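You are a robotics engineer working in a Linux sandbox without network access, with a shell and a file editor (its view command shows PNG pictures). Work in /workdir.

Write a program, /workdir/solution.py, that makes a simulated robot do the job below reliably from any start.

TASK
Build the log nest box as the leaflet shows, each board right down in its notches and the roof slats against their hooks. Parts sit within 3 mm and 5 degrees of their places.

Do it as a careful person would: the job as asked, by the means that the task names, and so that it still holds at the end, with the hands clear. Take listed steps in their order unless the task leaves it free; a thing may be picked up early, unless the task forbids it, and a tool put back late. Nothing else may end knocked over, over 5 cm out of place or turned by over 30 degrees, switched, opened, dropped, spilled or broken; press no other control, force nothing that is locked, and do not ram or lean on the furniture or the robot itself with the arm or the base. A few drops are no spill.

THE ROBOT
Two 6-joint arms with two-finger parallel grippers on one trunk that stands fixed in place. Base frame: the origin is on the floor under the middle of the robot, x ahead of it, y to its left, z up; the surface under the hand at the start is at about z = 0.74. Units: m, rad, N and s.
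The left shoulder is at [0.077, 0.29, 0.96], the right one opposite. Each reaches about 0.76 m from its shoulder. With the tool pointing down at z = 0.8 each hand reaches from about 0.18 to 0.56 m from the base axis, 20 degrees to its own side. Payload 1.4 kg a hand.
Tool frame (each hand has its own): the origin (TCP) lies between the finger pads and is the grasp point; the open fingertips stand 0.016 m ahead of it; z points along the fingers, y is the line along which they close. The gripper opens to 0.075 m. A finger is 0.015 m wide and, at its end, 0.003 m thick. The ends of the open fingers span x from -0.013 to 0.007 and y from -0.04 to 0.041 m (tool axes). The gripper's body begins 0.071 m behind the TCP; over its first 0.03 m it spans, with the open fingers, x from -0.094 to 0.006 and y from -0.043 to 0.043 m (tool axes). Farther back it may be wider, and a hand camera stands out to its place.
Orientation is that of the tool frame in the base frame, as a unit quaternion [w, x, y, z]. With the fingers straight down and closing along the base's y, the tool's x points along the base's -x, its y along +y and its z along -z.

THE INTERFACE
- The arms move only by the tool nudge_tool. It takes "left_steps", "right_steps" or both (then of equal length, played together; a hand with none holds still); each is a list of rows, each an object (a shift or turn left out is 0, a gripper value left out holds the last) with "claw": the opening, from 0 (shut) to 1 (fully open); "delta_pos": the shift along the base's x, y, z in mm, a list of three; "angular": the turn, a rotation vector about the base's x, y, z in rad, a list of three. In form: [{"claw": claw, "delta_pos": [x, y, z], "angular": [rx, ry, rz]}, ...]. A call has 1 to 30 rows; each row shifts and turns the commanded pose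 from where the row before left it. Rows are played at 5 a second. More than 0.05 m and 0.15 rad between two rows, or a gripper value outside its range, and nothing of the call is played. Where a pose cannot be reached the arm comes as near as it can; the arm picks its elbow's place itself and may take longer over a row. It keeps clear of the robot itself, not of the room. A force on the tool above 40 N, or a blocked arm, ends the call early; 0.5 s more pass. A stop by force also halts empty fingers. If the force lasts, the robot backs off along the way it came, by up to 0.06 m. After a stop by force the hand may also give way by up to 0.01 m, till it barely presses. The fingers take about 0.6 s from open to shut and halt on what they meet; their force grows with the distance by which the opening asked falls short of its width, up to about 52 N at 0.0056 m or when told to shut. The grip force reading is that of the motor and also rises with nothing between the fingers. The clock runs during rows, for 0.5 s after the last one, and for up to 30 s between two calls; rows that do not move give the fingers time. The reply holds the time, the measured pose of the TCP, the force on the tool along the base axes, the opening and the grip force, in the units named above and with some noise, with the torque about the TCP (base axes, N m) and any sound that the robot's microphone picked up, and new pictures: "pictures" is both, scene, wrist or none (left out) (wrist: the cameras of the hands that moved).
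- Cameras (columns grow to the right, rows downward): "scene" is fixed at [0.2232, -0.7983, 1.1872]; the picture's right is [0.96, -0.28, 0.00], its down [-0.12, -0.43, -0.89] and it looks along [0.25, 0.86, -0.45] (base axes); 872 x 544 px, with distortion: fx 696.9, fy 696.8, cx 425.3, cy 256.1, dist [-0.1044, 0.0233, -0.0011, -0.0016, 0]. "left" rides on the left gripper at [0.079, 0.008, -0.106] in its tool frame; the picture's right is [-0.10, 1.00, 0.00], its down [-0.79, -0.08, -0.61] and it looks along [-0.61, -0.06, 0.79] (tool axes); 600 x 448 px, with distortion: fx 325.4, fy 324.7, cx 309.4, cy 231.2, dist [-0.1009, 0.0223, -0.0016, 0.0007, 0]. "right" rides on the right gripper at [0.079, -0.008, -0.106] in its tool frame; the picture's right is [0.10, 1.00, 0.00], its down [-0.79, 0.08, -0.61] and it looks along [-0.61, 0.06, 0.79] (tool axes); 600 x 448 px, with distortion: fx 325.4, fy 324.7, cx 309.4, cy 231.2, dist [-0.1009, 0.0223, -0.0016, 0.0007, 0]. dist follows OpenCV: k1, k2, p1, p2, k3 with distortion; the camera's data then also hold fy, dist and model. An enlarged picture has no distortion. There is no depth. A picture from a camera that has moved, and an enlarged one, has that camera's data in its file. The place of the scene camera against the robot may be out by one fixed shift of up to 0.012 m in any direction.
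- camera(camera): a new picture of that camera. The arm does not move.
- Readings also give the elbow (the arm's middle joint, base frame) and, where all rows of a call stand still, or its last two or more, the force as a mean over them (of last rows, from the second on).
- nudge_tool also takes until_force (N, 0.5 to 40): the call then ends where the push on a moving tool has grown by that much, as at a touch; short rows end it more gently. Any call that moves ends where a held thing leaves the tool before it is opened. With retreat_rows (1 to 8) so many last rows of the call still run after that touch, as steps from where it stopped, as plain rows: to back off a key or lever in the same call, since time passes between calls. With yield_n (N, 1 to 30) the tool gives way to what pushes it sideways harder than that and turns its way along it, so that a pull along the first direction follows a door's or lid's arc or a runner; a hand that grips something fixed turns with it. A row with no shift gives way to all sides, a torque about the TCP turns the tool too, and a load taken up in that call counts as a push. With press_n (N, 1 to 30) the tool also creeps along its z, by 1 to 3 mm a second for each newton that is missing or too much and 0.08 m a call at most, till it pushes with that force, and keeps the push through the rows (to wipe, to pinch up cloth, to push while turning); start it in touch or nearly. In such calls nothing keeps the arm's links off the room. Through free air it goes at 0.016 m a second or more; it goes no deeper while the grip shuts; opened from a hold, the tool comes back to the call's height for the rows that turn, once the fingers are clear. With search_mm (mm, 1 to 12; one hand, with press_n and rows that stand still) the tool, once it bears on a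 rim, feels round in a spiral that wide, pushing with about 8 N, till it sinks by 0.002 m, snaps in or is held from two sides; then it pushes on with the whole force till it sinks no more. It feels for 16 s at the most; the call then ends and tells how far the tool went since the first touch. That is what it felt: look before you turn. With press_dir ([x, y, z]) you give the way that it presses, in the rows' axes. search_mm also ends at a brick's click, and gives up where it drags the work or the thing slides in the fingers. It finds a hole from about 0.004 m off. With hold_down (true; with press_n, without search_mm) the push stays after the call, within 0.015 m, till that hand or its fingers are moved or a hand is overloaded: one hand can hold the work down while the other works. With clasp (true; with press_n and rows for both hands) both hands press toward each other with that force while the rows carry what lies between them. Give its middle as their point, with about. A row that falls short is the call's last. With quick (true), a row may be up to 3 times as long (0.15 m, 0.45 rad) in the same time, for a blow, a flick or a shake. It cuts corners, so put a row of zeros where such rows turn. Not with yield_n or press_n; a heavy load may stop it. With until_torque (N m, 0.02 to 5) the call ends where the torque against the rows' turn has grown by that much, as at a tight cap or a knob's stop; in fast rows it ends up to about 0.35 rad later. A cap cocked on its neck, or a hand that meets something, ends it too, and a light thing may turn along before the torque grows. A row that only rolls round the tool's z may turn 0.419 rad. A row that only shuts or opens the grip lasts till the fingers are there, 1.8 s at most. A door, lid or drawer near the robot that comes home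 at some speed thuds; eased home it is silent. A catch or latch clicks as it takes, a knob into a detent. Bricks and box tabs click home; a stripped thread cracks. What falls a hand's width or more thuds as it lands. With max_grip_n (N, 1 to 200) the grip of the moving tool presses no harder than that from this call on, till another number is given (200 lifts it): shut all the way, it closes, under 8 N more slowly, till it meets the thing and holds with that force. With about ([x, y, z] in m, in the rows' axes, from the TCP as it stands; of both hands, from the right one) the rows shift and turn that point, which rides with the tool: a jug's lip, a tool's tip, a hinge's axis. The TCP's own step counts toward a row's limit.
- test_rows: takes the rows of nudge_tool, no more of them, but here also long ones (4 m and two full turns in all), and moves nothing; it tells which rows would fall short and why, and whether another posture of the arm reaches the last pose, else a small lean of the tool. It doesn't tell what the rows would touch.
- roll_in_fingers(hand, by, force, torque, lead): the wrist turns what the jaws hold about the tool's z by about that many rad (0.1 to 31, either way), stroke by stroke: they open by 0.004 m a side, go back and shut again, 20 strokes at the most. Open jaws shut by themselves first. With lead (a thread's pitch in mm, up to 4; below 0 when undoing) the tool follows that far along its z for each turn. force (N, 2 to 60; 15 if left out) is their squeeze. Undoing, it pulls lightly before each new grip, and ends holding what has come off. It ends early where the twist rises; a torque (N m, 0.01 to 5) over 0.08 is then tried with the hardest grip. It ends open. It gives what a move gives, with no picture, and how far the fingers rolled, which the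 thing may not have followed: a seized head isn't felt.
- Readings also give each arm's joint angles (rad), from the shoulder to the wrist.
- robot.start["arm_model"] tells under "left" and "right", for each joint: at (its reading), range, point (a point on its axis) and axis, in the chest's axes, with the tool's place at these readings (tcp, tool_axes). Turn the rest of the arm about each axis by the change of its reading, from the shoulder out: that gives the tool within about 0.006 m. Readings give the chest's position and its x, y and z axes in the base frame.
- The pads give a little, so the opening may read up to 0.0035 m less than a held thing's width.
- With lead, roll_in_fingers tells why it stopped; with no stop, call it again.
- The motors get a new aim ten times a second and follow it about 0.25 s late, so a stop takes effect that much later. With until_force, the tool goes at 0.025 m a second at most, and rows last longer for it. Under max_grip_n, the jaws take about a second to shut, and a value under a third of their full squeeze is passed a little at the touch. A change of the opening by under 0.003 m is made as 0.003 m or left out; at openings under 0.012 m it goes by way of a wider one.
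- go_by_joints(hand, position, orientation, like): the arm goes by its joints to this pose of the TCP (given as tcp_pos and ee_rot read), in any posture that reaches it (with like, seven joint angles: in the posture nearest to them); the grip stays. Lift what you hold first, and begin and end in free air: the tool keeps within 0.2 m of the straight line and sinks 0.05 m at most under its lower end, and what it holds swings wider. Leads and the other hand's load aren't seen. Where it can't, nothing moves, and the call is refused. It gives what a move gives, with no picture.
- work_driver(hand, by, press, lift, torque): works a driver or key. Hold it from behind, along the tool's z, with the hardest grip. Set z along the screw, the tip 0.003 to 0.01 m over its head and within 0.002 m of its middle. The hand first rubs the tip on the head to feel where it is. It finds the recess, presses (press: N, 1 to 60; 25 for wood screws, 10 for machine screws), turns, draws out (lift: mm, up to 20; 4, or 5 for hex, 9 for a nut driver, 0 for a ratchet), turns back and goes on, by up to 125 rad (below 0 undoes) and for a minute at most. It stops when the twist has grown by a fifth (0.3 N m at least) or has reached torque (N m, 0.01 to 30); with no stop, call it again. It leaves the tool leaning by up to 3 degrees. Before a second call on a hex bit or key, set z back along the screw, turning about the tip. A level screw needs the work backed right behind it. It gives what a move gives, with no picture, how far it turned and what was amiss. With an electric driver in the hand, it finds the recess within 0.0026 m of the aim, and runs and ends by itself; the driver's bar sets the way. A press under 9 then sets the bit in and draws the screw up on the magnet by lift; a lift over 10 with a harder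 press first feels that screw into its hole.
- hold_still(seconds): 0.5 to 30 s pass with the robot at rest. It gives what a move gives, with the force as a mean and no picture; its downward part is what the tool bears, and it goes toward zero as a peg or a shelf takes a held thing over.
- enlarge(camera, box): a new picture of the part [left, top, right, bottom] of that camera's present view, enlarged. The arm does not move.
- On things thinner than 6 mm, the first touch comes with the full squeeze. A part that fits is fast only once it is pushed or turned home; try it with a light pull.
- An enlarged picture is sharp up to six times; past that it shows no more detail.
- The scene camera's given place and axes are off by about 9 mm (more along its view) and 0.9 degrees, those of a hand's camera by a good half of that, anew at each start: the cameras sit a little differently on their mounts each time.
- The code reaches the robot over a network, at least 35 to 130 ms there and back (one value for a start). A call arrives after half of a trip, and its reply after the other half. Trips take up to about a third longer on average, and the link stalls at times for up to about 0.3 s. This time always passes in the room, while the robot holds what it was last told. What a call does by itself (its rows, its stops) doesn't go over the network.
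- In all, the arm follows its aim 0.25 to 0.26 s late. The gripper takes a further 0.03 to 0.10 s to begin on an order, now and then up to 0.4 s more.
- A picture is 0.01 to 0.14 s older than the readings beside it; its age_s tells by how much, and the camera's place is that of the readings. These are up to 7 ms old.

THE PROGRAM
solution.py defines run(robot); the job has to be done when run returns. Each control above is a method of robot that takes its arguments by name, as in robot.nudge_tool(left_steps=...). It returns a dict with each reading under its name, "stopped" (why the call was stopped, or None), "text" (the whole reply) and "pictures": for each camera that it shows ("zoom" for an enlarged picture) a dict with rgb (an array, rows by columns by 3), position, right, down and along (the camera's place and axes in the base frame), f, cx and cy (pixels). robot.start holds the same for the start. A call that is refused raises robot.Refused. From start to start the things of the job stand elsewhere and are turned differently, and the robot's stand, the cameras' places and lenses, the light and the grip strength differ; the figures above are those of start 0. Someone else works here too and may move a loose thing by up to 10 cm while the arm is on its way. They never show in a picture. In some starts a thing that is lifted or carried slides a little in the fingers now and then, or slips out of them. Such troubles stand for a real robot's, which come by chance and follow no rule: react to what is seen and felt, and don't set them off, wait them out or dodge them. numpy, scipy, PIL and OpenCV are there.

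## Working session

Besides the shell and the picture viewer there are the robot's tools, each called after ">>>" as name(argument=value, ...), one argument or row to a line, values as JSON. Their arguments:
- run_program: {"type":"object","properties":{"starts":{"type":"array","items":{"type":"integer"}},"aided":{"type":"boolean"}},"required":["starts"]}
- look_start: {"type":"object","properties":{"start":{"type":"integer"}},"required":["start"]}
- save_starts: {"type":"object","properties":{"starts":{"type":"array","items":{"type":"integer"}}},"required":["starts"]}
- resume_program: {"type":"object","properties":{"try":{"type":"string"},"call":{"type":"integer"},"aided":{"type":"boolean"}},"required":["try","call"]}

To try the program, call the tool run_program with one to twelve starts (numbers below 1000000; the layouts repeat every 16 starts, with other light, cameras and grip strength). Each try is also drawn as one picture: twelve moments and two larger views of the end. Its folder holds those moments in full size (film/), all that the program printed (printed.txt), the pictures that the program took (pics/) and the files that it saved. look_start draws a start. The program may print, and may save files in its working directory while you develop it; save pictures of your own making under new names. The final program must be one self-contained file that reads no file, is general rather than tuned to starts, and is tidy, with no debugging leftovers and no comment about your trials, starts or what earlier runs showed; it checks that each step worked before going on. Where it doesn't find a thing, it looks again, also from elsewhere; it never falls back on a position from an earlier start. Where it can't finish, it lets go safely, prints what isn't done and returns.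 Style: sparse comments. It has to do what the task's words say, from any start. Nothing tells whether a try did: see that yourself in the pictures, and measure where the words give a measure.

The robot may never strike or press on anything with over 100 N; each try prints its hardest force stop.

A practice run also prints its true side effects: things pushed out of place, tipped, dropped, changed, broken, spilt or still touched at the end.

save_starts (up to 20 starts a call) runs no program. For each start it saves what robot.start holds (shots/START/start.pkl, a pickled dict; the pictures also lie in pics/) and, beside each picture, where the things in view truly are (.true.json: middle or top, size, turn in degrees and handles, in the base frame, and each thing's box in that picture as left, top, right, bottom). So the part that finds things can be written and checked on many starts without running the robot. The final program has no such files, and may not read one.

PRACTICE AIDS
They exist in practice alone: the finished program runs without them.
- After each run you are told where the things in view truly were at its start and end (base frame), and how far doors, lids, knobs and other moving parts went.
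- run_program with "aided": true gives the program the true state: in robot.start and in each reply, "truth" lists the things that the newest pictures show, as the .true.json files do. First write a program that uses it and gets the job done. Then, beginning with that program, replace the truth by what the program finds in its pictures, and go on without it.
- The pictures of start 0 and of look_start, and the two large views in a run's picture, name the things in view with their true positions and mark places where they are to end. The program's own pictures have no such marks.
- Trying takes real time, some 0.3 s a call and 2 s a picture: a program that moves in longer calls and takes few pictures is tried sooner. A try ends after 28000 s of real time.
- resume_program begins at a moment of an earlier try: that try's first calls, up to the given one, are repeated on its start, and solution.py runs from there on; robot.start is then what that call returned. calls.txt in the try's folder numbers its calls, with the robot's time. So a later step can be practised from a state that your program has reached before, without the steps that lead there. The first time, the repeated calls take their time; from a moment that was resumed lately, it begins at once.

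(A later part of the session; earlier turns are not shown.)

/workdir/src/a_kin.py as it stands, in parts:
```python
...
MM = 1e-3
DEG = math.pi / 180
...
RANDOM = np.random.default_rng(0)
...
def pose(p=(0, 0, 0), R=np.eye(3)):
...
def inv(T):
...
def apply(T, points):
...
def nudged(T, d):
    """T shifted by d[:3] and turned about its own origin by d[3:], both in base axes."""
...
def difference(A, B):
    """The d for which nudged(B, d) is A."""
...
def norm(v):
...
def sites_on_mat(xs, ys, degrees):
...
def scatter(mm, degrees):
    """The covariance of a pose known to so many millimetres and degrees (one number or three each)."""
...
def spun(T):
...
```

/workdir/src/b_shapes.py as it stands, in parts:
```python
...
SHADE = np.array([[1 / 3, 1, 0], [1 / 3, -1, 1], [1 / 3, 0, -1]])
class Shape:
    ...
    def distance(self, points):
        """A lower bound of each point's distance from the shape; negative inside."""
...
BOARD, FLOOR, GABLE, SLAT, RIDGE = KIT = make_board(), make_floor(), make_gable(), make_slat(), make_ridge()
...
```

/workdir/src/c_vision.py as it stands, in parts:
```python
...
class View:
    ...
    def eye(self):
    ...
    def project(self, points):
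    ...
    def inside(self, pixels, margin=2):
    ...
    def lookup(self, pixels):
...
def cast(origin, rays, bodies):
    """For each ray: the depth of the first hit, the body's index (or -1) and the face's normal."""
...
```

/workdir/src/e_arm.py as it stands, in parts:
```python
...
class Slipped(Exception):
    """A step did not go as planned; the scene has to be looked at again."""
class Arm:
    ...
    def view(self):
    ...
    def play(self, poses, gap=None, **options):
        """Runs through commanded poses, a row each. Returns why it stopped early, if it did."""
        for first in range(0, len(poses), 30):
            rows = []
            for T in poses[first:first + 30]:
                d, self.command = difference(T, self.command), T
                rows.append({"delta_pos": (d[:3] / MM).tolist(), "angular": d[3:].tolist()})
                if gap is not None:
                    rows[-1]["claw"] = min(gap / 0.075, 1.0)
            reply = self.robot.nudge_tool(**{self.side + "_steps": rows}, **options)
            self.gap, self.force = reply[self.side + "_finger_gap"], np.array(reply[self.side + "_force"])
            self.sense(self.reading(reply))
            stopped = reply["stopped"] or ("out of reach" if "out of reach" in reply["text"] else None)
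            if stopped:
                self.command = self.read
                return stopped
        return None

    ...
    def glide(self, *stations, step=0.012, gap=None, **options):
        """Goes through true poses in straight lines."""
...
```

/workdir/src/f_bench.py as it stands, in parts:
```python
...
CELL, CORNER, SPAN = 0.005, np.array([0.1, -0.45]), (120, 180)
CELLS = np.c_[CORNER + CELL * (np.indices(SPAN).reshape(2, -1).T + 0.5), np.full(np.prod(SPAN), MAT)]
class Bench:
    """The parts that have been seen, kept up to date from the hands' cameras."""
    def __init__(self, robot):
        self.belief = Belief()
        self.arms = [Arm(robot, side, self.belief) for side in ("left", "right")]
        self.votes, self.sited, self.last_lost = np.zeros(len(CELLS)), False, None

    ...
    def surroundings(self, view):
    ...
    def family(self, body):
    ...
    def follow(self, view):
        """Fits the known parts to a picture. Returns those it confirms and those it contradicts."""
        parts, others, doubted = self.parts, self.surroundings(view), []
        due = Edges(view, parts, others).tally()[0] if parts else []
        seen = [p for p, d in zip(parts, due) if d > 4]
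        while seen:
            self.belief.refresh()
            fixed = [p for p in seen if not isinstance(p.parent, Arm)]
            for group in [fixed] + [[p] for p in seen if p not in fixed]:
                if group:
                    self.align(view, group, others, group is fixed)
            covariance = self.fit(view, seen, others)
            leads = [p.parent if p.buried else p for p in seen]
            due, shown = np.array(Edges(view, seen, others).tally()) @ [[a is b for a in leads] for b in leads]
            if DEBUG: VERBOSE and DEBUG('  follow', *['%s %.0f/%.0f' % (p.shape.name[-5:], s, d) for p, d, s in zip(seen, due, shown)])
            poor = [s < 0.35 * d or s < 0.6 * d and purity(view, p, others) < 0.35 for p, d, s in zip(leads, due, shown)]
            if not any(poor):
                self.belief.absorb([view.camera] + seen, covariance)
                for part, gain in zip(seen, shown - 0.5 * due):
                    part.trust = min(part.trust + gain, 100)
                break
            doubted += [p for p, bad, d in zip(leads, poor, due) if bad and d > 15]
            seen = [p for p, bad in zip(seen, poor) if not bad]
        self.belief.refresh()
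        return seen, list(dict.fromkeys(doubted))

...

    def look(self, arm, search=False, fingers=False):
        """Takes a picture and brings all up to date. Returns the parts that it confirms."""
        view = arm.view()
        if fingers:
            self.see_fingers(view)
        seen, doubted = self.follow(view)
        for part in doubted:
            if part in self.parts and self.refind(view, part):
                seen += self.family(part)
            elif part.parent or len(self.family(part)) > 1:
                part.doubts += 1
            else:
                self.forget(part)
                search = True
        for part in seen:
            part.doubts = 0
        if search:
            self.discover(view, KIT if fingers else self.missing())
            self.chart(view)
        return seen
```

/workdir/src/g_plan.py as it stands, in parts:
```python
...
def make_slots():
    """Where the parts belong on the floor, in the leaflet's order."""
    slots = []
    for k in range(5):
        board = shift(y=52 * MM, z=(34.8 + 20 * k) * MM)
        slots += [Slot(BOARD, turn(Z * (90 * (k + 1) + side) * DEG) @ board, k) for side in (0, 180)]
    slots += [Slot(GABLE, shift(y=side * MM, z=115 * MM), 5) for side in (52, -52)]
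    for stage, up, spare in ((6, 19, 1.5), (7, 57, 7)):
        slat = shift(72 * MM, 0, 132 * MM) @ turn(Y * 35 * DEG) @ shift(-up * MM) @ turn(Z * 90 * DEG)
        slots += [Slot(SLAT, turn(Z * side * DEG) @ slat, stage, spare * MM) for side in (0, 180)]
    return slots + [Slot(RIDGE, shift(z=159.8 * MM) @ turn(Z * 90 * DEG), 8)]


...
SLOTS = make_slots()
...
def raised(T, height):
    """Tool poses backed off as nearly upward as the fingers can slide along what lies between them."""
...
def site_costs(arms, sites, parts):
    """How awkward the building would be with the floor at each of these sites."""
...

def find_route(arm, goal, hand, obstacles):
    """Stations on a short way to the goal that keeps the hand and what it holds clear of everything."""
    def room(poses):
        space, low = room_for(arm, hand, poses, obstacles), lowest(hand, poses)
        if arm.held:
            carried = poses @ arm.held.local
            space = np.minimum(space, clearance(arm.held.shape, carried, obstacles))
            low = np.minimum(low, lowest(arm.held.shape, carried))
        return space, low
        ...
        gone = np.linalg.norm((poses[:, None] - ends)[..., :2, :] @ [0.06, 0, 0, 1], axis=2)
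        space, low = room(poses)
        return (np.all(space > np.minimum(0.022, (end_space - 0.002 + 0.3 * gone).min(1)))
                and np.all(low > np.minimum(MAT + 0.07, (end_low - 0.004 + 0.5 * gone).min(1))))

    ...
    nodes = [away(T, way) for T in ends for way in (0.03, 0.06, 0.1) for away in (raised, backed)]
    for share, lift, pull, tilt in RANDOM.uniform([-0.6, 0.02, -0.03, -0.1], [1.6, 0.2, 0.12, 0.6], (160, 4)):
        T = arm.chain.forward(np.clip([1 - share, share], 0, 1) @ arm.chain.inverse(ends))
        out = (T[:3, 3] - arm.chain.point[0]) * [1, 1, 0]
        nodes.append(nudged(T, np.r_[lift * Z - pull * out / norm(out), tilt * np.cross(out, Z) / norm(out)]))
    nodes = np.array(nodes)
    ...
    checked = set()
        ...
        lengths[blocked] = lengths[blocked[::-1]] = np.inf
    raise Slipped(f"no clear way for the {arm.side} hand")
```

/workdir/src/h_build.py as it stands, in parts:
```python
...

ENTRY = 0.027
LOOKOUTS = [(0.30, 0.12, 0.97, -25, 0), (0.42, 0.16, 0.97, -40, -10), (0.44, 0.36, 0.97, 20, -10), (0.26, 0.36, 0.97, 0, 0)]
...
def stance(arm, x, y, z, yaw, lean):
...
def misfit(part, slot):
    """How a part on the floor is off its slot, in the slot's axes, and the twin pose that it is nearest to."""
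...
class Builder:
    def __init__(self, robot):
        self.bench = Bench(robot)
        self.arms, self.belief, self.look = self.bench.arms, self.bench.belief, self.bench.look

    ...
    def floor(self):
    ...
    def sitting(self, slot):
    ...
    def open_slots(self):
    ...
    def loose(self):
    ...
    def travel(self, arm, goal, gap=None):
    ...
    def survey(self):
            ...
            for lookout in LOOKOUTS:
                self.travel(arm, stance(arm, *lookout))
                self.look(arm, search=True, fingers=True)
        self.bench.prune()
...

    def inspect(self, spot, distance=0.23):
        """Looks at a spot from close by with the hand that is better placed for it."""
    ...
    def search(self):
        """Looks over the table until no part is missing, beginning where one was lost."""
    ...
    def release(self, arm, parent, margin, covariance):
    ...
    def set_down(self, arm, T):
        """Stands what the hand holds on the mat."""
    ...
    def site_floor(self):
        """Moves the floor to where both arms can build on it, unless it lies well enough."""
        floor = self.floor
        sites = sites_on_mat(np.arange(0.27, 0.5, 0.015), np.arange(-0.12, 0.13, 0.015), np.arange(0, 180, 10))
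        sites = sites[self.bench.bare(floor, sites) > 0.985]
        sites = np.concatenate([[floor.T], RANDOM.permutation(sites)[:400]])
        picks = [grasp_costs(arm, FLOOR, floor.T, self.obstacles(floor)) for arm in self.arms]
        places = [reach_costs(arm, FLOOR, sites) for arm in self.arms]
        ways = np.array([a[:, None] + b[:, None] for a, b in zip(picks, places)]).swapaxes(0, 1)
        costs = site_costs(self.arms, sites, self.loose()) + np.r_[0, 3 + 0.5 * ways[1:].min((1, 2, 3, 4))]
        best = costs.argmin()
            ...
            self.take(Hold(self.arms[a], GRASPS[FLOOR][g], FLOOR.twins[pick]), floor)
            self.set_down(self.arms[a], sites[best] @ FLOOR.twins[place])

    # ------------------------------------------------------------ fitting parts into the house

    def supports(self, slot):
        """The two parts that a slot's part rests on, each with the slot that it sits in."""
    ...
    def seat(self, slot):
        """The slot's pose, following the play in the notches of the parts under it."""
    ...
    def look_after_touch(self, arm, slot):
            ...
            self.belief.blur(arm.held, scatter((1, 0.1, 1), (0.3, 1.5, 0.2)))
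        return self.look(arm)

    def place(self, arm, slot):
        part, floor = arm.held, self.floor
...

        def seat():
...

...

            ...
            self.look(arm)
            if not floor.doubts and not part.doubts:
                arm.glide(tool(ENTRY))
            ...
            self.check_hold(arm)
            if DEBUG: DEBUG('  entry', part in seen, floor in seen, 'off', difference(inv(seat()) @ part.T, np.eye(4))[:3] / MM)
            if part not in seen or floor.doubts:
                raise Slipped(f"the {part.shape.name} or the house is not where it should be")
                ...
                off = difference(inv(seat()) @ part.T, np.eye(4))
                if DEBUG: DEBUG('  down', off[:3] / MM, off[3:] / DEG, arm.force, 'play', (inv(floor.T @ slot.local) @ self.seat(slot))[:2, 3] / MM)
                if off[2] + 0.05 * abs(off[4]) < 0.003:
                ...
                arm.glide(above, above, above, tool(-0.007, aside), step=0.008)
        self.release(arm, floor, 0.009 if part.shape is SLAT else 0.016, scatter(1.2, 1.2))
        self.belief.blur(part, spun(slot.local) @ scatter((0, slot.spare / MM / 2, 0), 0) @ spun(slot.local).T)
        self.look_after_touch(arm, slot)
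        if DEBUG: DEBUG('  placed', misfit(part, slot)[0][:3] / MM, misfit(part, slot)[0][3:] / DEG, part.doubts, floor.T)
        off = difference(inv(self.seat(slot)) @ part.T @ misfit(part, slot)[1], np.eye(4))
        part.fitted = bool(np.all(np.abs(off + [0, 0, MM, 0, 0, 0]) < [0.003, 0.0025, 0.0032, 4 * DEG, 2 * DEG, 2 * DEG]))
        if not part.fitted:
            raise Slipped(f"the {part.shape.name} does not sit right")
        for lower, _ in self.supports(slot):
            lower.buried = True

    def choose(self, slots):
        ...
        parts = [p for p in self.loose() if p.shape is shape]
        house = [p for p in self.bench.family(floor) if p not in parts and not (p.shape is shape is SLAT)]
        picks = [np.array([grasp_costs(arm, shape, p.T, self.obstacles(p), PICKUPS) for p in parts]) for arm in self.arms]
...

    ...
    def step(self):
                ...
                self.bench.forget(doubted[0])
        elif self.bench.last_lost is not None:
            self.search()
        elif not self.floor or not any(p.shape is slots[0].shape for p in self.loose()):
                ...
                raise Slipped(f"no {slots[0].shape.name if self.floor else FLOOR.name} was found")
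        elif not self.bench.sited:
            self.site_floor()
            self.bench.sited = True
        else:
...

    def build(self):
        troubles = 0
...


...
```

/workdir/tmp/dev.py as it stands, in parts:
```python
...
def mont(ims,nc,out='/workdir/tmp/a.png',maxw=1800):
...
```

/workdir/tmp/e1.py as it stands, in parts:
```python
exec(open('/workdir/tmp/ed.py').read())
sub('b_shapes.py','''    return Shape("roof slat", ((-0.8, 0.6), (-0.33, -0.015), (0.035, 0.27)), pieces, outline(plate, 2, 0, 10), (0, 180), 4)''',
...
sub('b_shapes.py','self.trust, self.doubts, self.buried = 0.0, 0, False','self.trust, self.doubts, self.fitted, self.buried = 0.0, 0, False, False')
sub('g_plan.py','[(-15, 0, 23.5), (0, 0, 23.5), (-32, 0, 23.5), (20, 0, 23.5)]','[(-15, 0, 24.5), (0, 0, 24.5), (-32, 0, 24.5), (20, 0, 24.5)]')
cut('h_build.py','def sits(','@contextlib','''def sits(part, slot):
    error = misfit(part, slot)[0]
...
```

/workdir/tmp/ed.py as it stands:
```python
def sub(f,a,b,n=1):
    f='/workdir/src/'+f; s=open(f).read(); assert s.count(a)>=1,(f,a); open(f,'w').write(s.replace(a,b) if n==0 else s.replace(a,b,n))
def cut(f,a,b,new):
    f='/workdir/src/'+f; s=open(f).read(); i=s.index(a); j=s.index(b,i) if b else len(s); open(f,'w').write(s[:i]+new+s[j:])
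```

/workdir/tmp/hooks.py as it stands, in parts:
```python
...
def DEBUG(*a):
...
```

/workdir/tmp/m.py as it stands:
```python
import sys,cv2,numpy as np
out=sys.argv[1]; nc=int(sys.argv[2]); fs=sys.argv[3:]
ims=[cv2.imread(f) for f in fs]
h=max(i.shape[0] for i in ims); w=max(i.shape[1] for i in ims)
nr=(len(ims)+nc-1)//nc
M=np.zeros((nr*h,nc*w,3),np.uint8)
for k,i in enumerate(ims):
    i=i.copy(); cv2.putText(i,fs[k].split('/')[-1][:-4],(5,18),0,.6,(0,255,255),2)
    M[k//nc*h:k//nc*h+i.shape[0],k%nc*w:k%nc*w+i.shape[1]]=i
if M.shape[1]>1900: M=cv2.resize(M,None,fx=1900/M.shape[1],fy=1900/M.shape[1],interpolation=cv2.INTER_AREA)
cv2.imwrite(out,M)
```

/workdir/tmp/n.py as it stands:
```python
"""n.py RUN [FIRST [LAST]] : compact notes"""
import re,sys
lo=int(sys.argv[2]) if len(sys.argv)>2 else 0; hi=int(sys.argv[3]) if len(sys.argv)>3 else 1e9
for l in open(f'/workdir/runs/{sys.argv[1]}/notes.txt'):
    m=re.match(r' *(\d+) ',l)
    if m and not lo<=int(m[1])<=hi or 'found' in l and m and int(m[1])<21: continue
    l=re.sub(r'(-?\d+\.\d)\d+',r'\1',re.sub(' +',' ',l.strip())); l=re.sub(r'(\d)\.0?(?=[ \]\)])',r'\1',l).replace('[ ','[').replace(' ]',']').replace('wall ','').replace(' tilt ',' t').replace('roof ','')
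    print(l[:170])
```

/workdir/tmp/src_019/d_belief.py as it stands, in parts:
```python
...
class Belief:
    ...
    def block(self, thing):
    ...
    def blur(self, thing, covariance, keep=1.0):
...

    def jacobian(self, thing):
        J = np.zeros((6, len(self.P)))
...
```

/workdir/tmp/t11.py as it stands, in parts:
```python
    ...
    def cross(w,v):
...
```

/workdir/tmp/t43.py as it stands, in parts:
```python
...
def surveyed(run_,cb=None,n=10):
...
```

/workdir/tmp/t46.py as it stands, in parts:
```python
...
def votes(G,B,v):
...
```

```bash
cd /workdir && python tmp/m.py tmp/a.png 3 runs/021_start23/pics/{316,319,322,332,335,338}_zoom.png 2>&1 | tail -1; ls runs/021_start23/pics | grep png | tr '\n' ' '
```

```text
AttributeError: 'NoneType' object has no attribute 'shape'
302_zoom.png 305_zoom.png 311_zoom.png 313_zoom.png 315_zoom.png 318_zoom.png 322_zoom.png 328_zoom.png 330_zoom.png 332_zoom.png 335_zoom.png 338_zoom.png 340_zoom.png 342_zoom.png 344_zoom.png 346_zoom.png 348_zoom.png 
```

```bash
cd /workdir && python tmp/m.py tmp/a.png 3 runs/021_start23/pics/{315,318,332,335,338,340}_zoom.png 2>&1 | tail -1
```

```text
(no output)
```

View /workdir/tmp/a.png

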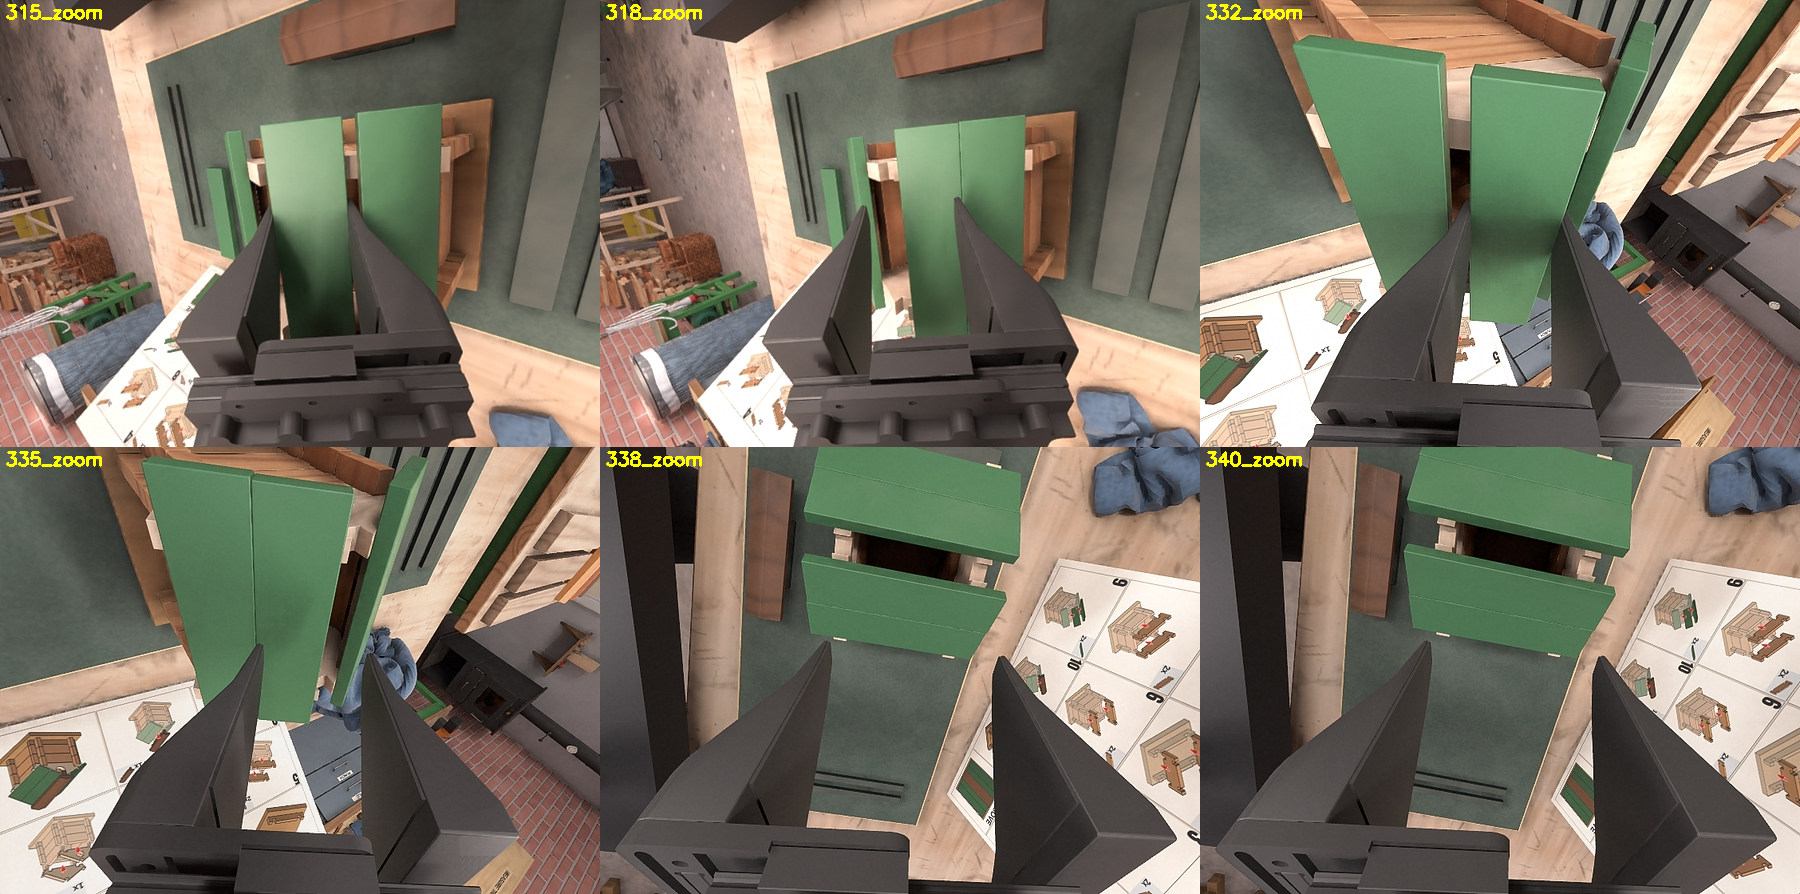

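```bash
cd /workdir && cat > tmp/e2.py <<'EOF'
exec(open('/workdir/tmp/ed.py').read())
sub('g_plan.py','((6, 19, 1.5), (7, 57, 7))','((6, 19, 3.5), (7, 57, 7))')
sub('h_build.py','if p not in parts and not (p.shape is shape is SLAT)]','if p.fitted and p.shape is not SLAT or p is floor]')
sub('d_belief.py','''    def jacobian(self, thing):''','''    def spread(self, thing):
        """How unsure a body's place on its parent is (m)."""
        return math.sqrt(np.diag(self.P)[self.block(thing)][:3].sum())

    def jacobian(self, thing):''')
sub('f_bench.py','[[p] for p in seen if p not in fixed]:','[[p] for p in seen if p not in fixed or p.parent and self.belief.spread(p) > 0.003]:')
cut('h_build.py','''        self.release(arm, floor, 0.009''','''        for lower, _ in self.supports(slot):
            lower.buried''','''        self.release(arm, floor, 0.009 if part.shape is SLAT else 0.016, scatter(1.2, 1.2))
        if part.shape is SLAT:
            part.local = nudged(part.local, np.r_[-(slot.spare + off[1] * twin[1, 1]) * slot.local[:3, 1], 0, 0, 0])
            self.belief.blur(part, spun(slot.local) @ scatter((0, 3, 0), 0) @ spun(slot.local).T)
        self.look_after_touch(arm, slot)
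        if DEBUG: DEBUG('  placed', misfit(part, slot)[0][:3] / MM, misfit(part, slot)[0][3:] / DEG, part.doubts, floor.T)
        self.verify(part, slot)
''')
sub('h_build.py','''    def place(self, arm, slot):''','''    def verify(self, part, slot):
        """Marks a part as fitted if it lies in its seat; looks again from elsewhere before saying that it does not."""
        for again in range(3):
            if again:
                self.belief.blur(part, scatter(2.5, 2))
                self.inspect(part.T[:3, 3] + RANDOM.uniform(-0.03, 0.03, 3))
            off = difference(inv(self.seat(slot)) @ part.T @ misfit(part, slot)[1], np.eye(4)) + [0, 0, 1.5 * MM, 0, 0, 0]
            if DEBUG: again and DEBUG('  again', off[:3] / MM, off[3:] / DEG, part.doubts)
            part.fitted = not part.doubts and bool(np.all(np.abs(off) < [0.003, 0.0025, 0.0037, 4 * DEG, 2 * DEG, 2 * DEG]))
            if part.fitted:
                return
        raise Slipped(f"the {part.shape.name} does not sit right")

    def place(self, arm, slot):''')
EOF
python tmp/e2.py; cat > tmp/exp30.py <<'EOF'
def resumed(builder):
    for p in builder.bench.parts:
        p.fitted = p.parent is builder.floor
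    builder.build()
EOF
ls runs/021_start23 | grep state; python build.py tmp/exp30.py 021_start23 278
```

```text
state_263.txt
state_278.txt
state_294.txt
state_296.txt
state_298.txt
state_300.txt
1873 lines
```

>>> resume_program(
  try="021_start23",
  call=278,
)

```text
start 23: the program ran to its end; ended at 505 s after 49 calls; force stops 0; side effects: none; picture: runs/022_start23/film.png
truly, at the start (base frame, m): nest box floor middle [0.414, 0.0, 0.767], turned 91.0 degrees; notched wall board middle [0.299, 0.153, 0.77], turned -2.0 degrees; notched wall board middle [0.471, 0.146, 0.77], turned -2.0 degrees; notched wall board middle [0.301, 0.198, 0.77], turned -2.0 degrees; notched wall board middle [0.473, 0.191, 0.77], turned -2.0 degrees; notched wall board middle [0.303, 0.243, 0.77], turned -2.0 degrees; notched wall board middle [0.475, 0.236, 0.77], turned -2.0 degrees; notched wall board middle [0.305, 0.288, 0.77], turned -2.0 degrees; notched wall board middle [0.476, 0.281, 0.77], turned -2.0 degrees; notched wall board middle [0.306, 0.333, 0.77], turned -2.0 degrees; notched wall board middle [0.478, 0.326, 0.77], turned -2.0 degrees; entrance gable middle [0.282, -0.367, 0.781], turned -2.0 degrees; plain gable middle [0.45, -0.373, 0.781], turned -2.0 degrees; green roof slat middle [0.287, -0.197, 0.757], turned -92.0 degrees; green roof slat middle [0.457, -0.204, 0.757], turned -92.0 degrees; green roof slat middle [0.284, -0.277, 0.757], turned -92.0 degrees
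truly, at the end (base frame, m): nest box floor middle [0.414, 0.0, 0.767], turned 91.0 degrees; notched wall board middle [0.414, 0.052, 0.785], turned 1.0 degrees; notched wall board middle [0.415, -0.052, 0.785], turned 1.0 degrees; notched wall board middle [0.363, -0.001, 0.805], turned -89.0 degrees; notched wall board middle [0.467, 0.001, 0.805], turned -89.0 degrees; notched wall board middle [0.414, 0.052, 0.825], turned 1.0 degrees; notched wall board middle [0.416, -0.052, 0.825], turned 1.0 degrees; notched wall board middle [0.363, -0.001, 0.845], turned -89.0 degrees; notched wall board middle [0.467, 0.001, 0.845], turned -89.0 degrees; notched wall board middle [0.415, 0.052, 0.864], turned 1.0 degrees; notched wall board middle [0.416, -0.052, 0.864], turned -179.0 degrees; entrance gable middle [0.364, 0.0, 0.896], turned 91.0 degrees; plain gable middle [0.468, 0.002, 0.896], turned 91.0 degrees; green roof slat middle [0.415, 0.028, 0.917], turned 91.0 degrees; green roof slat middle [0.416, -0.057, 0.895], turned -89.0 degrees; green roof slat middle [0.414, 0.059, 0.895], turned -89.0 degrees
a roof slat slipped out of the right hand
calls 49, real 209 s, in calls 198 s
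```

```bash
cd /workdir && python tmp/n.py 022_start23; ls runs/022_start23/pics | grep png | tr '\n' ' '; ls runs/022_start23/film | tr '\n' ' '
```

```text
278 choose slat 7 0.2
281 take right slat (453.5 -287.9 753.8 | -2.1 t0.1) tool (437.2 -287.3 768.3 | 177.9 t10.1) moved [-0 0 -0]
284 gap 37 [-1.2 -1.6 1] [0.1 0 0.2]
285 STOPPED stopped in row 4 (right hand): the held thing left the tool; the commanded pose is now the measured one clock: 438.4 left_tcp_pos: [0.2, 0.5, 0.9] left_ee_rot
285 lost slat (453.4 -286.9 794.4 | -1.9 t0.6)
285 TROUBLE a slat slipped out of the right hand
285 inspect [453.4 -286.9 750] right (465.3 -327.5 867.3 | 100.5 t20.8)
287 found slat (441.5 -284.4 754 | 178.3 t0) 49.1 0
287 choose slat 7 0.2
289 take right slat (442.4 -285.2 754 | 178.2 t0.1) tool (426.1 -284.7 768.5 | 178.2 t10.1) moved [0.8 -0.7 -0]
292 gap 37 [0.5 -0.1 0.2] [0 0.1 -0]
297 entry True True off [0.6 -1.2 29]
299 down [-0.2 2.1 0.7] [0.4 0.1 0] [-0.8 -1.8 3] play [0.4 0]
302 placed [0 0.1 0.4] [0.2 0.1 0.3] 0 (412.4 -3.2 749.9 | -89.6 t0.1)
302 choose ridge 8 0.2
304 take right ridge (255.8 -24.6 750.8 | 87.8 t0.3) tool (254.8 -43.6 790.9 | -92.1 t20) moved [0 0 0]
306 gap 41.1 [1.7 -0 1.5] [-0.1 0.3 -0]
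311 entry True False off [-3.7 -0.8 24.1]
313 refind floor (412.3 -3.6 749.9 | -89.2 t0.2) 97.6 174.2
313 refind floor (412.3 -3.6 749.9 | -89.2 t0.2) 97.7 174.2
313 refind ridge (413.1 -3.9 923.9 | 1.3 t3.9) 84.5 115.8
313 down [-1 -0.3 14.2] [1.1 3.8 0.1] [1.6 -0.3 8.5] play [1.1 -0.3]
315 down [1 -2 9.4] [0 -0.2 -0.6] [0.9 4.1 8.9] play [0.7 -0.3]
317 down [1.4 -0.6 8.2] [-0.2 1 0] [2.3 1.8 8.1] play [0.8 -0.2]
319 down [0.4 -0.2 -0.2] [-0.2 0.1 -0.3] [-0.9 -0.9 2] play [1 -0.3]
322 placed [1.5 -0.5 -0] [0.1 0.1 0.1] 0 (412.8 -3.3 749.9 | -89.1 t0.1)
322 inspect [413.3 -32.9 899.9] right (419.3 -69.3 1024.8 | 121.2 t18.5)
324 inspect [412.6 27.3 899.8] right (416.5 -22 1023.6 | 99.3 t24.1)
326 end 0 [0.3 1.5 0.5] [0.6 0.9 0.2] [0 -0 0.3] [-0.5 0.7 -0.6] [0 0 0.9] [0.2 0.5 1.2] [1.4 -0.5 -0]
320_zoom.png 323_zoom.png 330_zoom.png 332_zoom.png 338_zoom.png 340_zoom.png 342_zoom.png 345_zoom.png 348_zoom.png 353_zoom.png 355_zoom.png 357_zoom.png 359_zoom.png 361_zoom.png 363_zoom.png 367_zoom.png 369_zoom.png 371_zoom.png 00_397s.png 01_397s.png 02_418s.png 03_418s.png 04_442s.png 05_442s.png 06_468s.png 07_468s.png 08_493s.png 09_493s.png 10_505s.png 11_505s.png 
```

```bash
cd /workdir && python tmp/m.py tmp/a.png 3 runs/022_start23/pics/{353,355,357,359,363,369}_zoom.png 2>&1 | tail -1
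```

```text
(no output)
```

View /workdir/tmp/a.png

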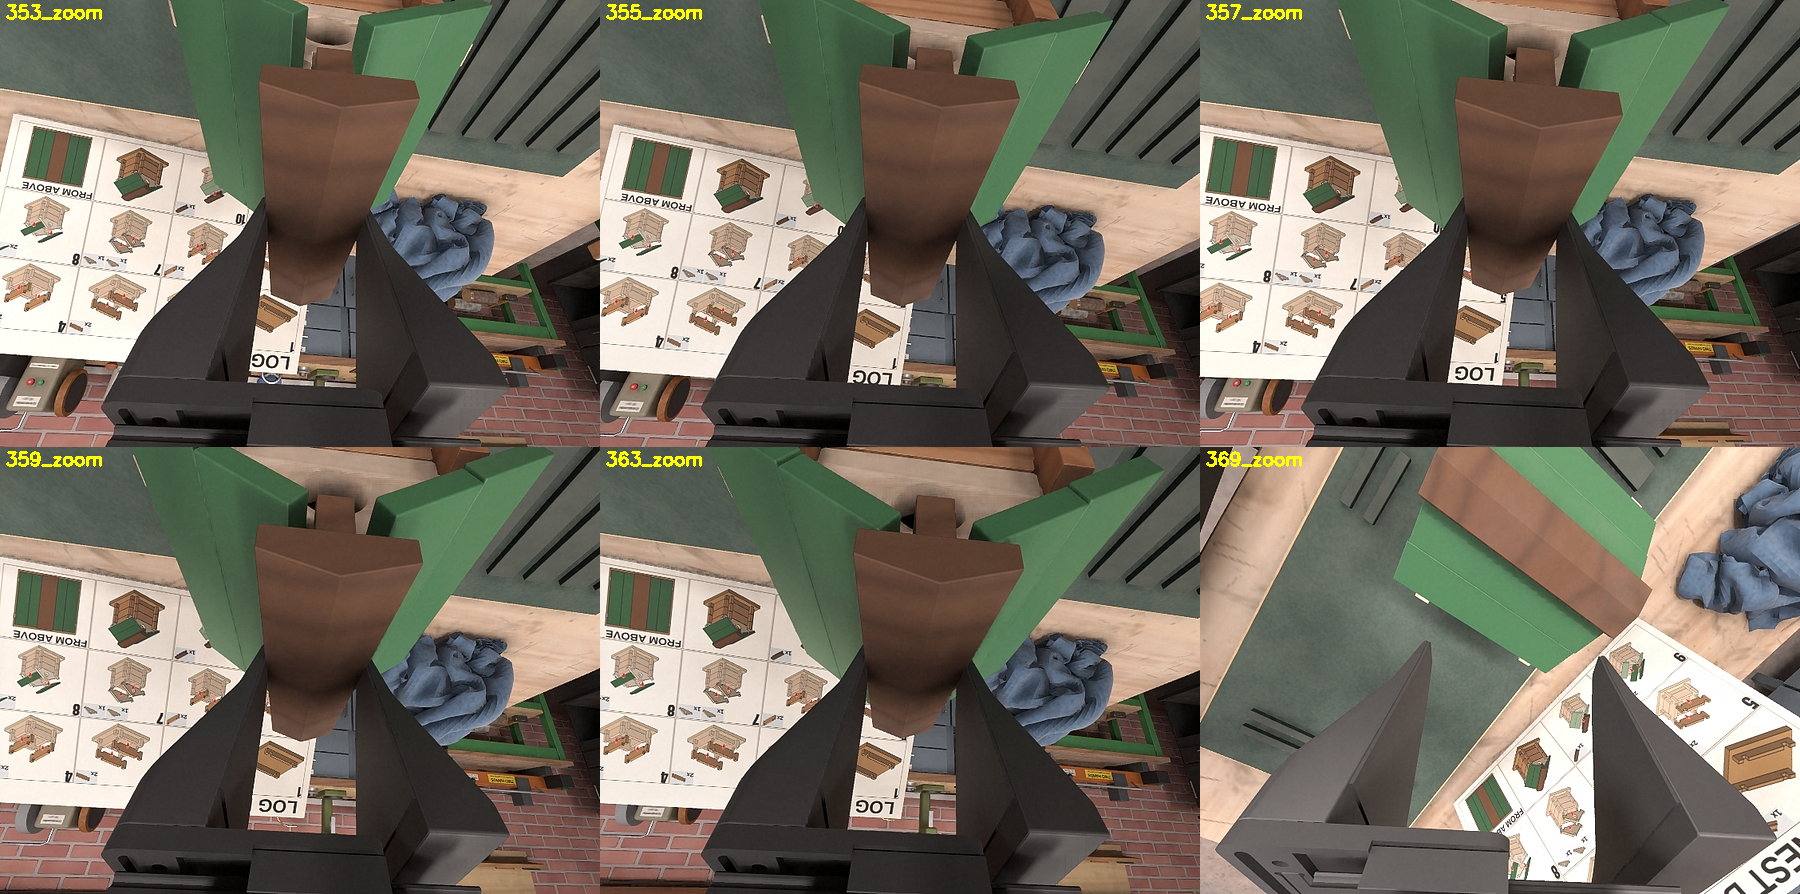

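```bash
cd /workdir && cat > tmp/t48.py <<'EOF'
__name__='x'
exec(open('/workdir/tmp/t43.py').read())
def chart(self, view):
    pixels, depth = view.project(CELLS)
    shown = np.flatnonzero(view.inside(pixels) & (depth > 0) & (np.linalg.norm(CELLS - view.eye, axis=1) < 0.45))
    shown = shown[cast(view.eye, CELLS[shown] - view.eye, self.surroundings(view) + view.riders)[1] < 0]
    if len(shown):
        patch = view.lookup(pixels[shown][:, None] + 3.0 * (np.indices((3, 3)).reshape(2, -1).T - 1)) @ SHADE
        bare = np.all(np.abs(patch.mean(1)) < [0.9, 0.035, 0.035], 1) & (np.ptp(patch[..., 0], axis=1) < TH)
        self.votes[shown] += np.where(bare, 1, -1) * (0.3 / depth[shown]) ** 2
TH=float(sys.argv[1])
Bench.chart=chart
ims=[]
for r in sys.argv[2:]:
    J=surveyed(r); B=J.bench
    im=(np.sign(B.votes)*60+B.votes*8+128).reshape(SPAN).clip(0,255).astype(np.uint8)
    ims.append(cv2.cvtColor(cv2.resize(im[::-1,::-1],None,fx=3.3,fy=3.3,interpolation=0),cv2.COLOR_GRAY2BGR))
mont(ims,3)
EOF
ls runs | tr '\n' ' '; OMP_NUM_THREADS=1 python tmp/t48.py 0.14 020_start1 020_start0 020_start3 020_start23 010_start5 011_start7
```

```text
002_start1 003_start0 004_start0 005_start0 006_start1 006_start10 006_start13 006_start15 006_start3 006_start4 006_start5 006_start8 007_start0 008_start17 008_start18 008_start19 008_start22 008_start23 008_start25 008_start27 008_start28 009_start0 010_start5 011_start0 011_start7 012_start0 012_start23 013_start0 014_start0 014_start23 015_start0 015_start23 016_start0 017_start0 017_start23 018_start0 018_start23 019_start0 020_start0 020_start1 020_start23 020_start3 021_start23 022_start23 
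```

View /workdir/tmp/a.png

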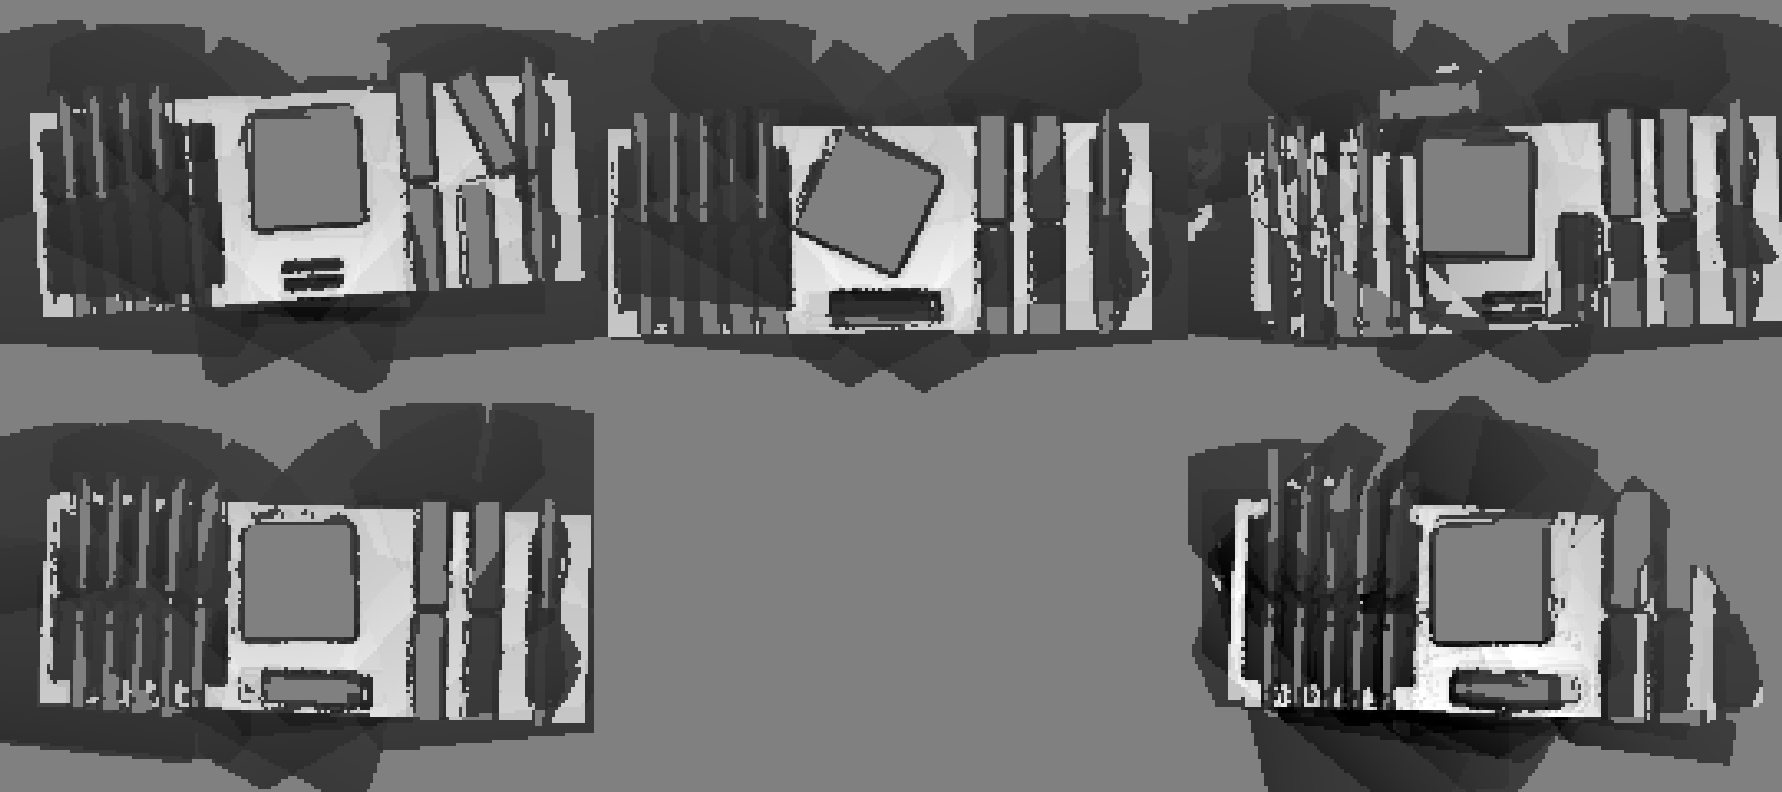

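```bash
cd /workdir && cat > tmp/e3.py <<'EOF'
exec(open('/workdir/tmp/ed.py').read())
cut('f_bench.py','    def chart(self, view):','    def look(self, arm','''    def chart(self, view):
        """Notes where the picture shows bare mat."""
        pixels, depth = view.project(CELLS)
        shown = np.flatnonzero(view.inside(pixels) & (depth > 0) & (np.linalg.norm(CELLS - view.eye, axis=1) < 0.45))
        shown = shown[cast(view.eye, CELLS[shown] - view.eye, self.surroundings(view) + view.riders)[1] < 0]
        if len(shown):
            patch = view.lookup(pixels[shown][:, None] + 3.0 * (np.indices((3, 3)).reshape(2, -1).T - 1)) @ SHADE
            bare = np.all(np.abs(patch.mean(1)) < [0.9, 0.035, 0.035], 1) & (np.ptp(patch[..., 0], axis=1) < 0.14)
            weight = np.minimum((0.3 / depth[shown]) ** 2, 3)
            self.votes[shown] = self.votes[shown] * 0.85 ** weight + np.where(bare, weight, -weight)

    def bare(self, part, poses):
        """The share of a part's outline that would be over bare mat at each of these poses."""
        under = (part.shape.distance(apply(inv(part.T), CELLS + 0.005 * Z)) < 0.012) & (part.T[2, 2] > math.cos(DEG))
        points = 1.02 * part.shape.skin @ poses[:, :2, :3].transpose(0, 2, 1) + poses[:, None, :2, 3]
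        cells = ((points - CORNER) / CELL).astype(int).clip(0, np.subtract(SPAN, 1))
        return ((self.votes > 0) | under).reshape(SPAN)[tuple(cells.T)].mean(0)

''')
sub('f_bench.py','''            self.chart(view)
        return seen''','''        self.chart(view)
        return seen''')
sub('f_bench.py','self.votes, self.sited, self.last_lost = np.zeros(len(CELLS)), False, None','self.votes, self.site, self.last_lost = np.zeros(len(CELLS)), np.eye(4), None')
sub('h_build.py','''        sites = sites_on_mat(np.arange(0.27, 0.5, 0.015), np.arange(-0.12, 0.13, 0.015), np.arange(0, 180, 10))
        sites = sites[self.bench.bare(floor, sites) > 0.985]''','''        sites = sites_on_mat(np.arange(0.27, 0.5, 0.01), np.arange(-0.12, 0.13, 0.01), np.arange(0, 180, 7.5))
        sites = sites[self.bench.bare(floor, sites) > 0.998]''')
sub('h_build.py','''        costs = site_costs(self.arms, sites, self.loose()) + np.r_[0, 3 + 0.5 * ways[1:].min((1, 2, 3, 4))]''',
'''        askew = floor.T[2, 2] < math.cos(1.5 * DEG)
        costs = site_costs(self.arms, sites, self.loose()) + np.r_[20 * askew, 3 + 0.5 * ways[1:].min((1, 2, 3, 4))]''')
sub('h_build.py','''            self.set_down(self.arms[a], sites[best] @ FLOOR.twins[place])
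''','''            self.set_down(self.arms[a], sites[best] @ FLOOR.twins[place])
        self.bench.site = sites[best] @ FLOOR.twins[place] if best else floor.T
''')
sub('h_build.py','''        elif not self.bench.sited:
            self.site_floor()
            self.bench.sited = True''','''        elif len(slots) == len(SLOTS) and norm(difference(self.floor.T, self.bench.site) * [1, 1, 1, 0.5, 0.5, 0.05]) > 0.012:
            self.site_floor()''')
# routes
sub('g_plan.py','def find_route(arm, goal, hand, obstacles):','def find_route(arm, goal, hand, obstacles, tries=0):')
sub('g_plan.py','''        nodes.append(nudged(T, np.r_[lift * Z - pull * out / norm(out), tilt * np.cross(out, Z) / norm(out)]))''',
'''        jitter = tries * RANDOM.standard_normal(6) * [0.015, 0.015, 0.015, 0.08, 0.08, 0.15]
        nodes.append(nudged(T, np.r_[lift * Z - pull * out / norm(out), tilt * np.cross(out, Z) / norm(out)] + jitter))''')
sub('g_plan.py','''    raise Slipped(f"no clear way for the {arm.side} hand")''','''    if tries < 4:
        return find_route(arm, goal, hand, obstacles, tries + 1)
    raise Slipped(f"no clear way for the {arm.side} hand")''')
sub('g_plan.py','(160, 4)):','(160 + 100 * tries, 4)):')
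# refusals
sub('e_arm.py','''            rows = []
            for T in poses[first:first + 30]:
                d, self.command = difference(T, self.command), T
''','''            rows, command = [], self.command
            for T in poses[first:first + 30]:
                d, command = difference(T, command), T
''')
sub('e_arm.py','''            self.gap, self.force = reply[self.side + "_finger_gap"], np.array(reply[self.side + "_force"])
''','''            self.command, self.gap = command, reply[self.side + "_finger_gap"]
''')
sub('h_build.py',"off[3:] / DEG, arm.force, 'play'","off[3:] / DEG, 'play'")
# squaring
sub('h_build.py','''        self.release(arm, floor, 0.009 if''','''        lean = (part.T - floor.T @ slot.local)[:3, 3] * [1, 1, 0]
        if part.shape is not SLAT and norm(lean) > 0.0008:
            if DEBUG: DEBUG('  square', lean @ (floor.T @ slot.local)[:3, :3] / MM)
            arm.trim = np.zeros(6)
            upright = raised(pose(-lean * (1 + 0.003 / norm(lean))) @ arm.T, 0.0)
            arm.glide(upright, upright)
        self.release(arm, floor, 0.009 if''')
cut('h_build.py','    def build(self):',None,'''    def whole(self):
        """Whether every part is in its place, once the house has been looked over from two sides."""
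        for side in (-1, 1):
            if not self.open_slots():
                self.inspect(apply(self.floor.T, [0.03 * side, 0, 0.15]))
        if DEBUG: self.open_slots() or DEBUG('end', *[misfit(self.sitting(s), s)[0][:3] / MM for s in SLOTS[10:]])
        return not self.open_slots() and not any(p.doubts for p in self.bench.family(self.floor) if not p.buried)

    def build(self):
        """Works on until the house is whole, or until many steps in a row have not brought it further."""
        fewest, patience = len(SLOTS), PATIENCE
        while patience:
            patience -= 1
            try:
                if self.whole():
                    return
                self.step()
            except (Slipped, self.robot.Refused) as trouble:
                if DEBUG: DEBUG('TROUBLE', trouble)
                print(trouble)
            if len(self.open_slots()) < fewest:
                fewest, patience = len(self.open_slots()), PATIENCE

    def wind_up(self):
        """Lays down what is still held, takes the hands away and tells what is left undone."""
        for arm in sorted(self.arms, key=lambda a: bool(a.held)):
            for action in [self.put_aside] * 3 + [self.park] * 2:
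                with contextlib.suppress(Slipped, self.robot.Refused):
                    if arm.held or action == self.park:
                        action(arm)
        left = collections.Counter(slot.shape.name for slot in self.open_slots())
        print("Not in place: " + ", ".join(f"{n} {name}" for name, n in left.items()) if left else "The nest box is built.")


def run(robot):
    builder = Builder(robot)
    try:
        builder.survey()
        builder.build()
    finally:
        builder.wind_up()
''')
sub('h_build.py','ENTRY = 0.027','ENTRY, PATIENCE = 0.027, 14')
sub('h_build.py','        self.bench = Bench(robot)\n','        self.robot, self.bench = robot, Bench(robot)\n')
sub('h_build.py','''        elif self.bench.last_lost is not None:
            self.search()''','''        elif self.bench.last_lost is not None or not slots:
            self.search()''')
sub('h_build.py','''            if part not in seen or floor.doubts:''','''            if part not in seen or floor.doubts or floor is not self.floor:''')
sub('h_build.py','''        return self.look(arm)

    def verify''','''        floor = self.floor
        self.look(arm)
        if floor is not self.floor:
            raise Slipped("the floor is not where it was")

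    def verify''')
sub('h_build.py','''            if not floor.doubts and not part.doubts:''','''            if floor is self.floor and not floor.doubts and not part.doubts:''')
sub('h_build.py','''            if DEBUG: DEBUG('  entry', part in seen, floor in seen, 'off', difference(inv(seat()) @ part.T, np.eye(4))[:3] / MM)
''','''            if DEBUG: self.floor and DEBUG('  entry', part in seen, floor in seen, 'off', difference(inv(seat()) @ part.T, np.eye(4))[:3] / MM)
''')
sub('h_build.py','''            self.travel(arm, stance(arm, *lookout))
                self.look(arm, search=True, fingers=True)''','''            with contextlib.suppress(Slipped):
                    self.travel(arm, stance(arm, *lookout))
                self.look(arm, search=True, fingers=True)''')
EOF
python tmp/e3.py; sed -i 's/resumed(builder) if .resumed. in globals() else builder.build()/resumed(builder) if "resumed" in globals() else builder.build()\n        builder.wind_up()/' tmp/hooks.py; python build.py dev; grep -n "def survey" -A12 src/h_build.py
```

```text
1901 lines
76:    def survey(self):
77-        for arm in self.arms:
78-            self.look(arm, fingers=True)
79-        for arm in self.arms:
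80-            self.park(self.bench.other(arm))
81-            for lookout in LOOKOUTS:
82-                with contextlib.suppress(Slipped):
83-                    self.travel(arm, stance(arm, *lookout))
84-                self.look(arm, search=True, fingers=True)
85-        self.bench.prune()
86-        self.bench.last_lost = np.array([0.6, 0, MAT])
87-        if DEBUG: DEBUG('survey', *[s.name for s in self.bench.missing()])
88-
```

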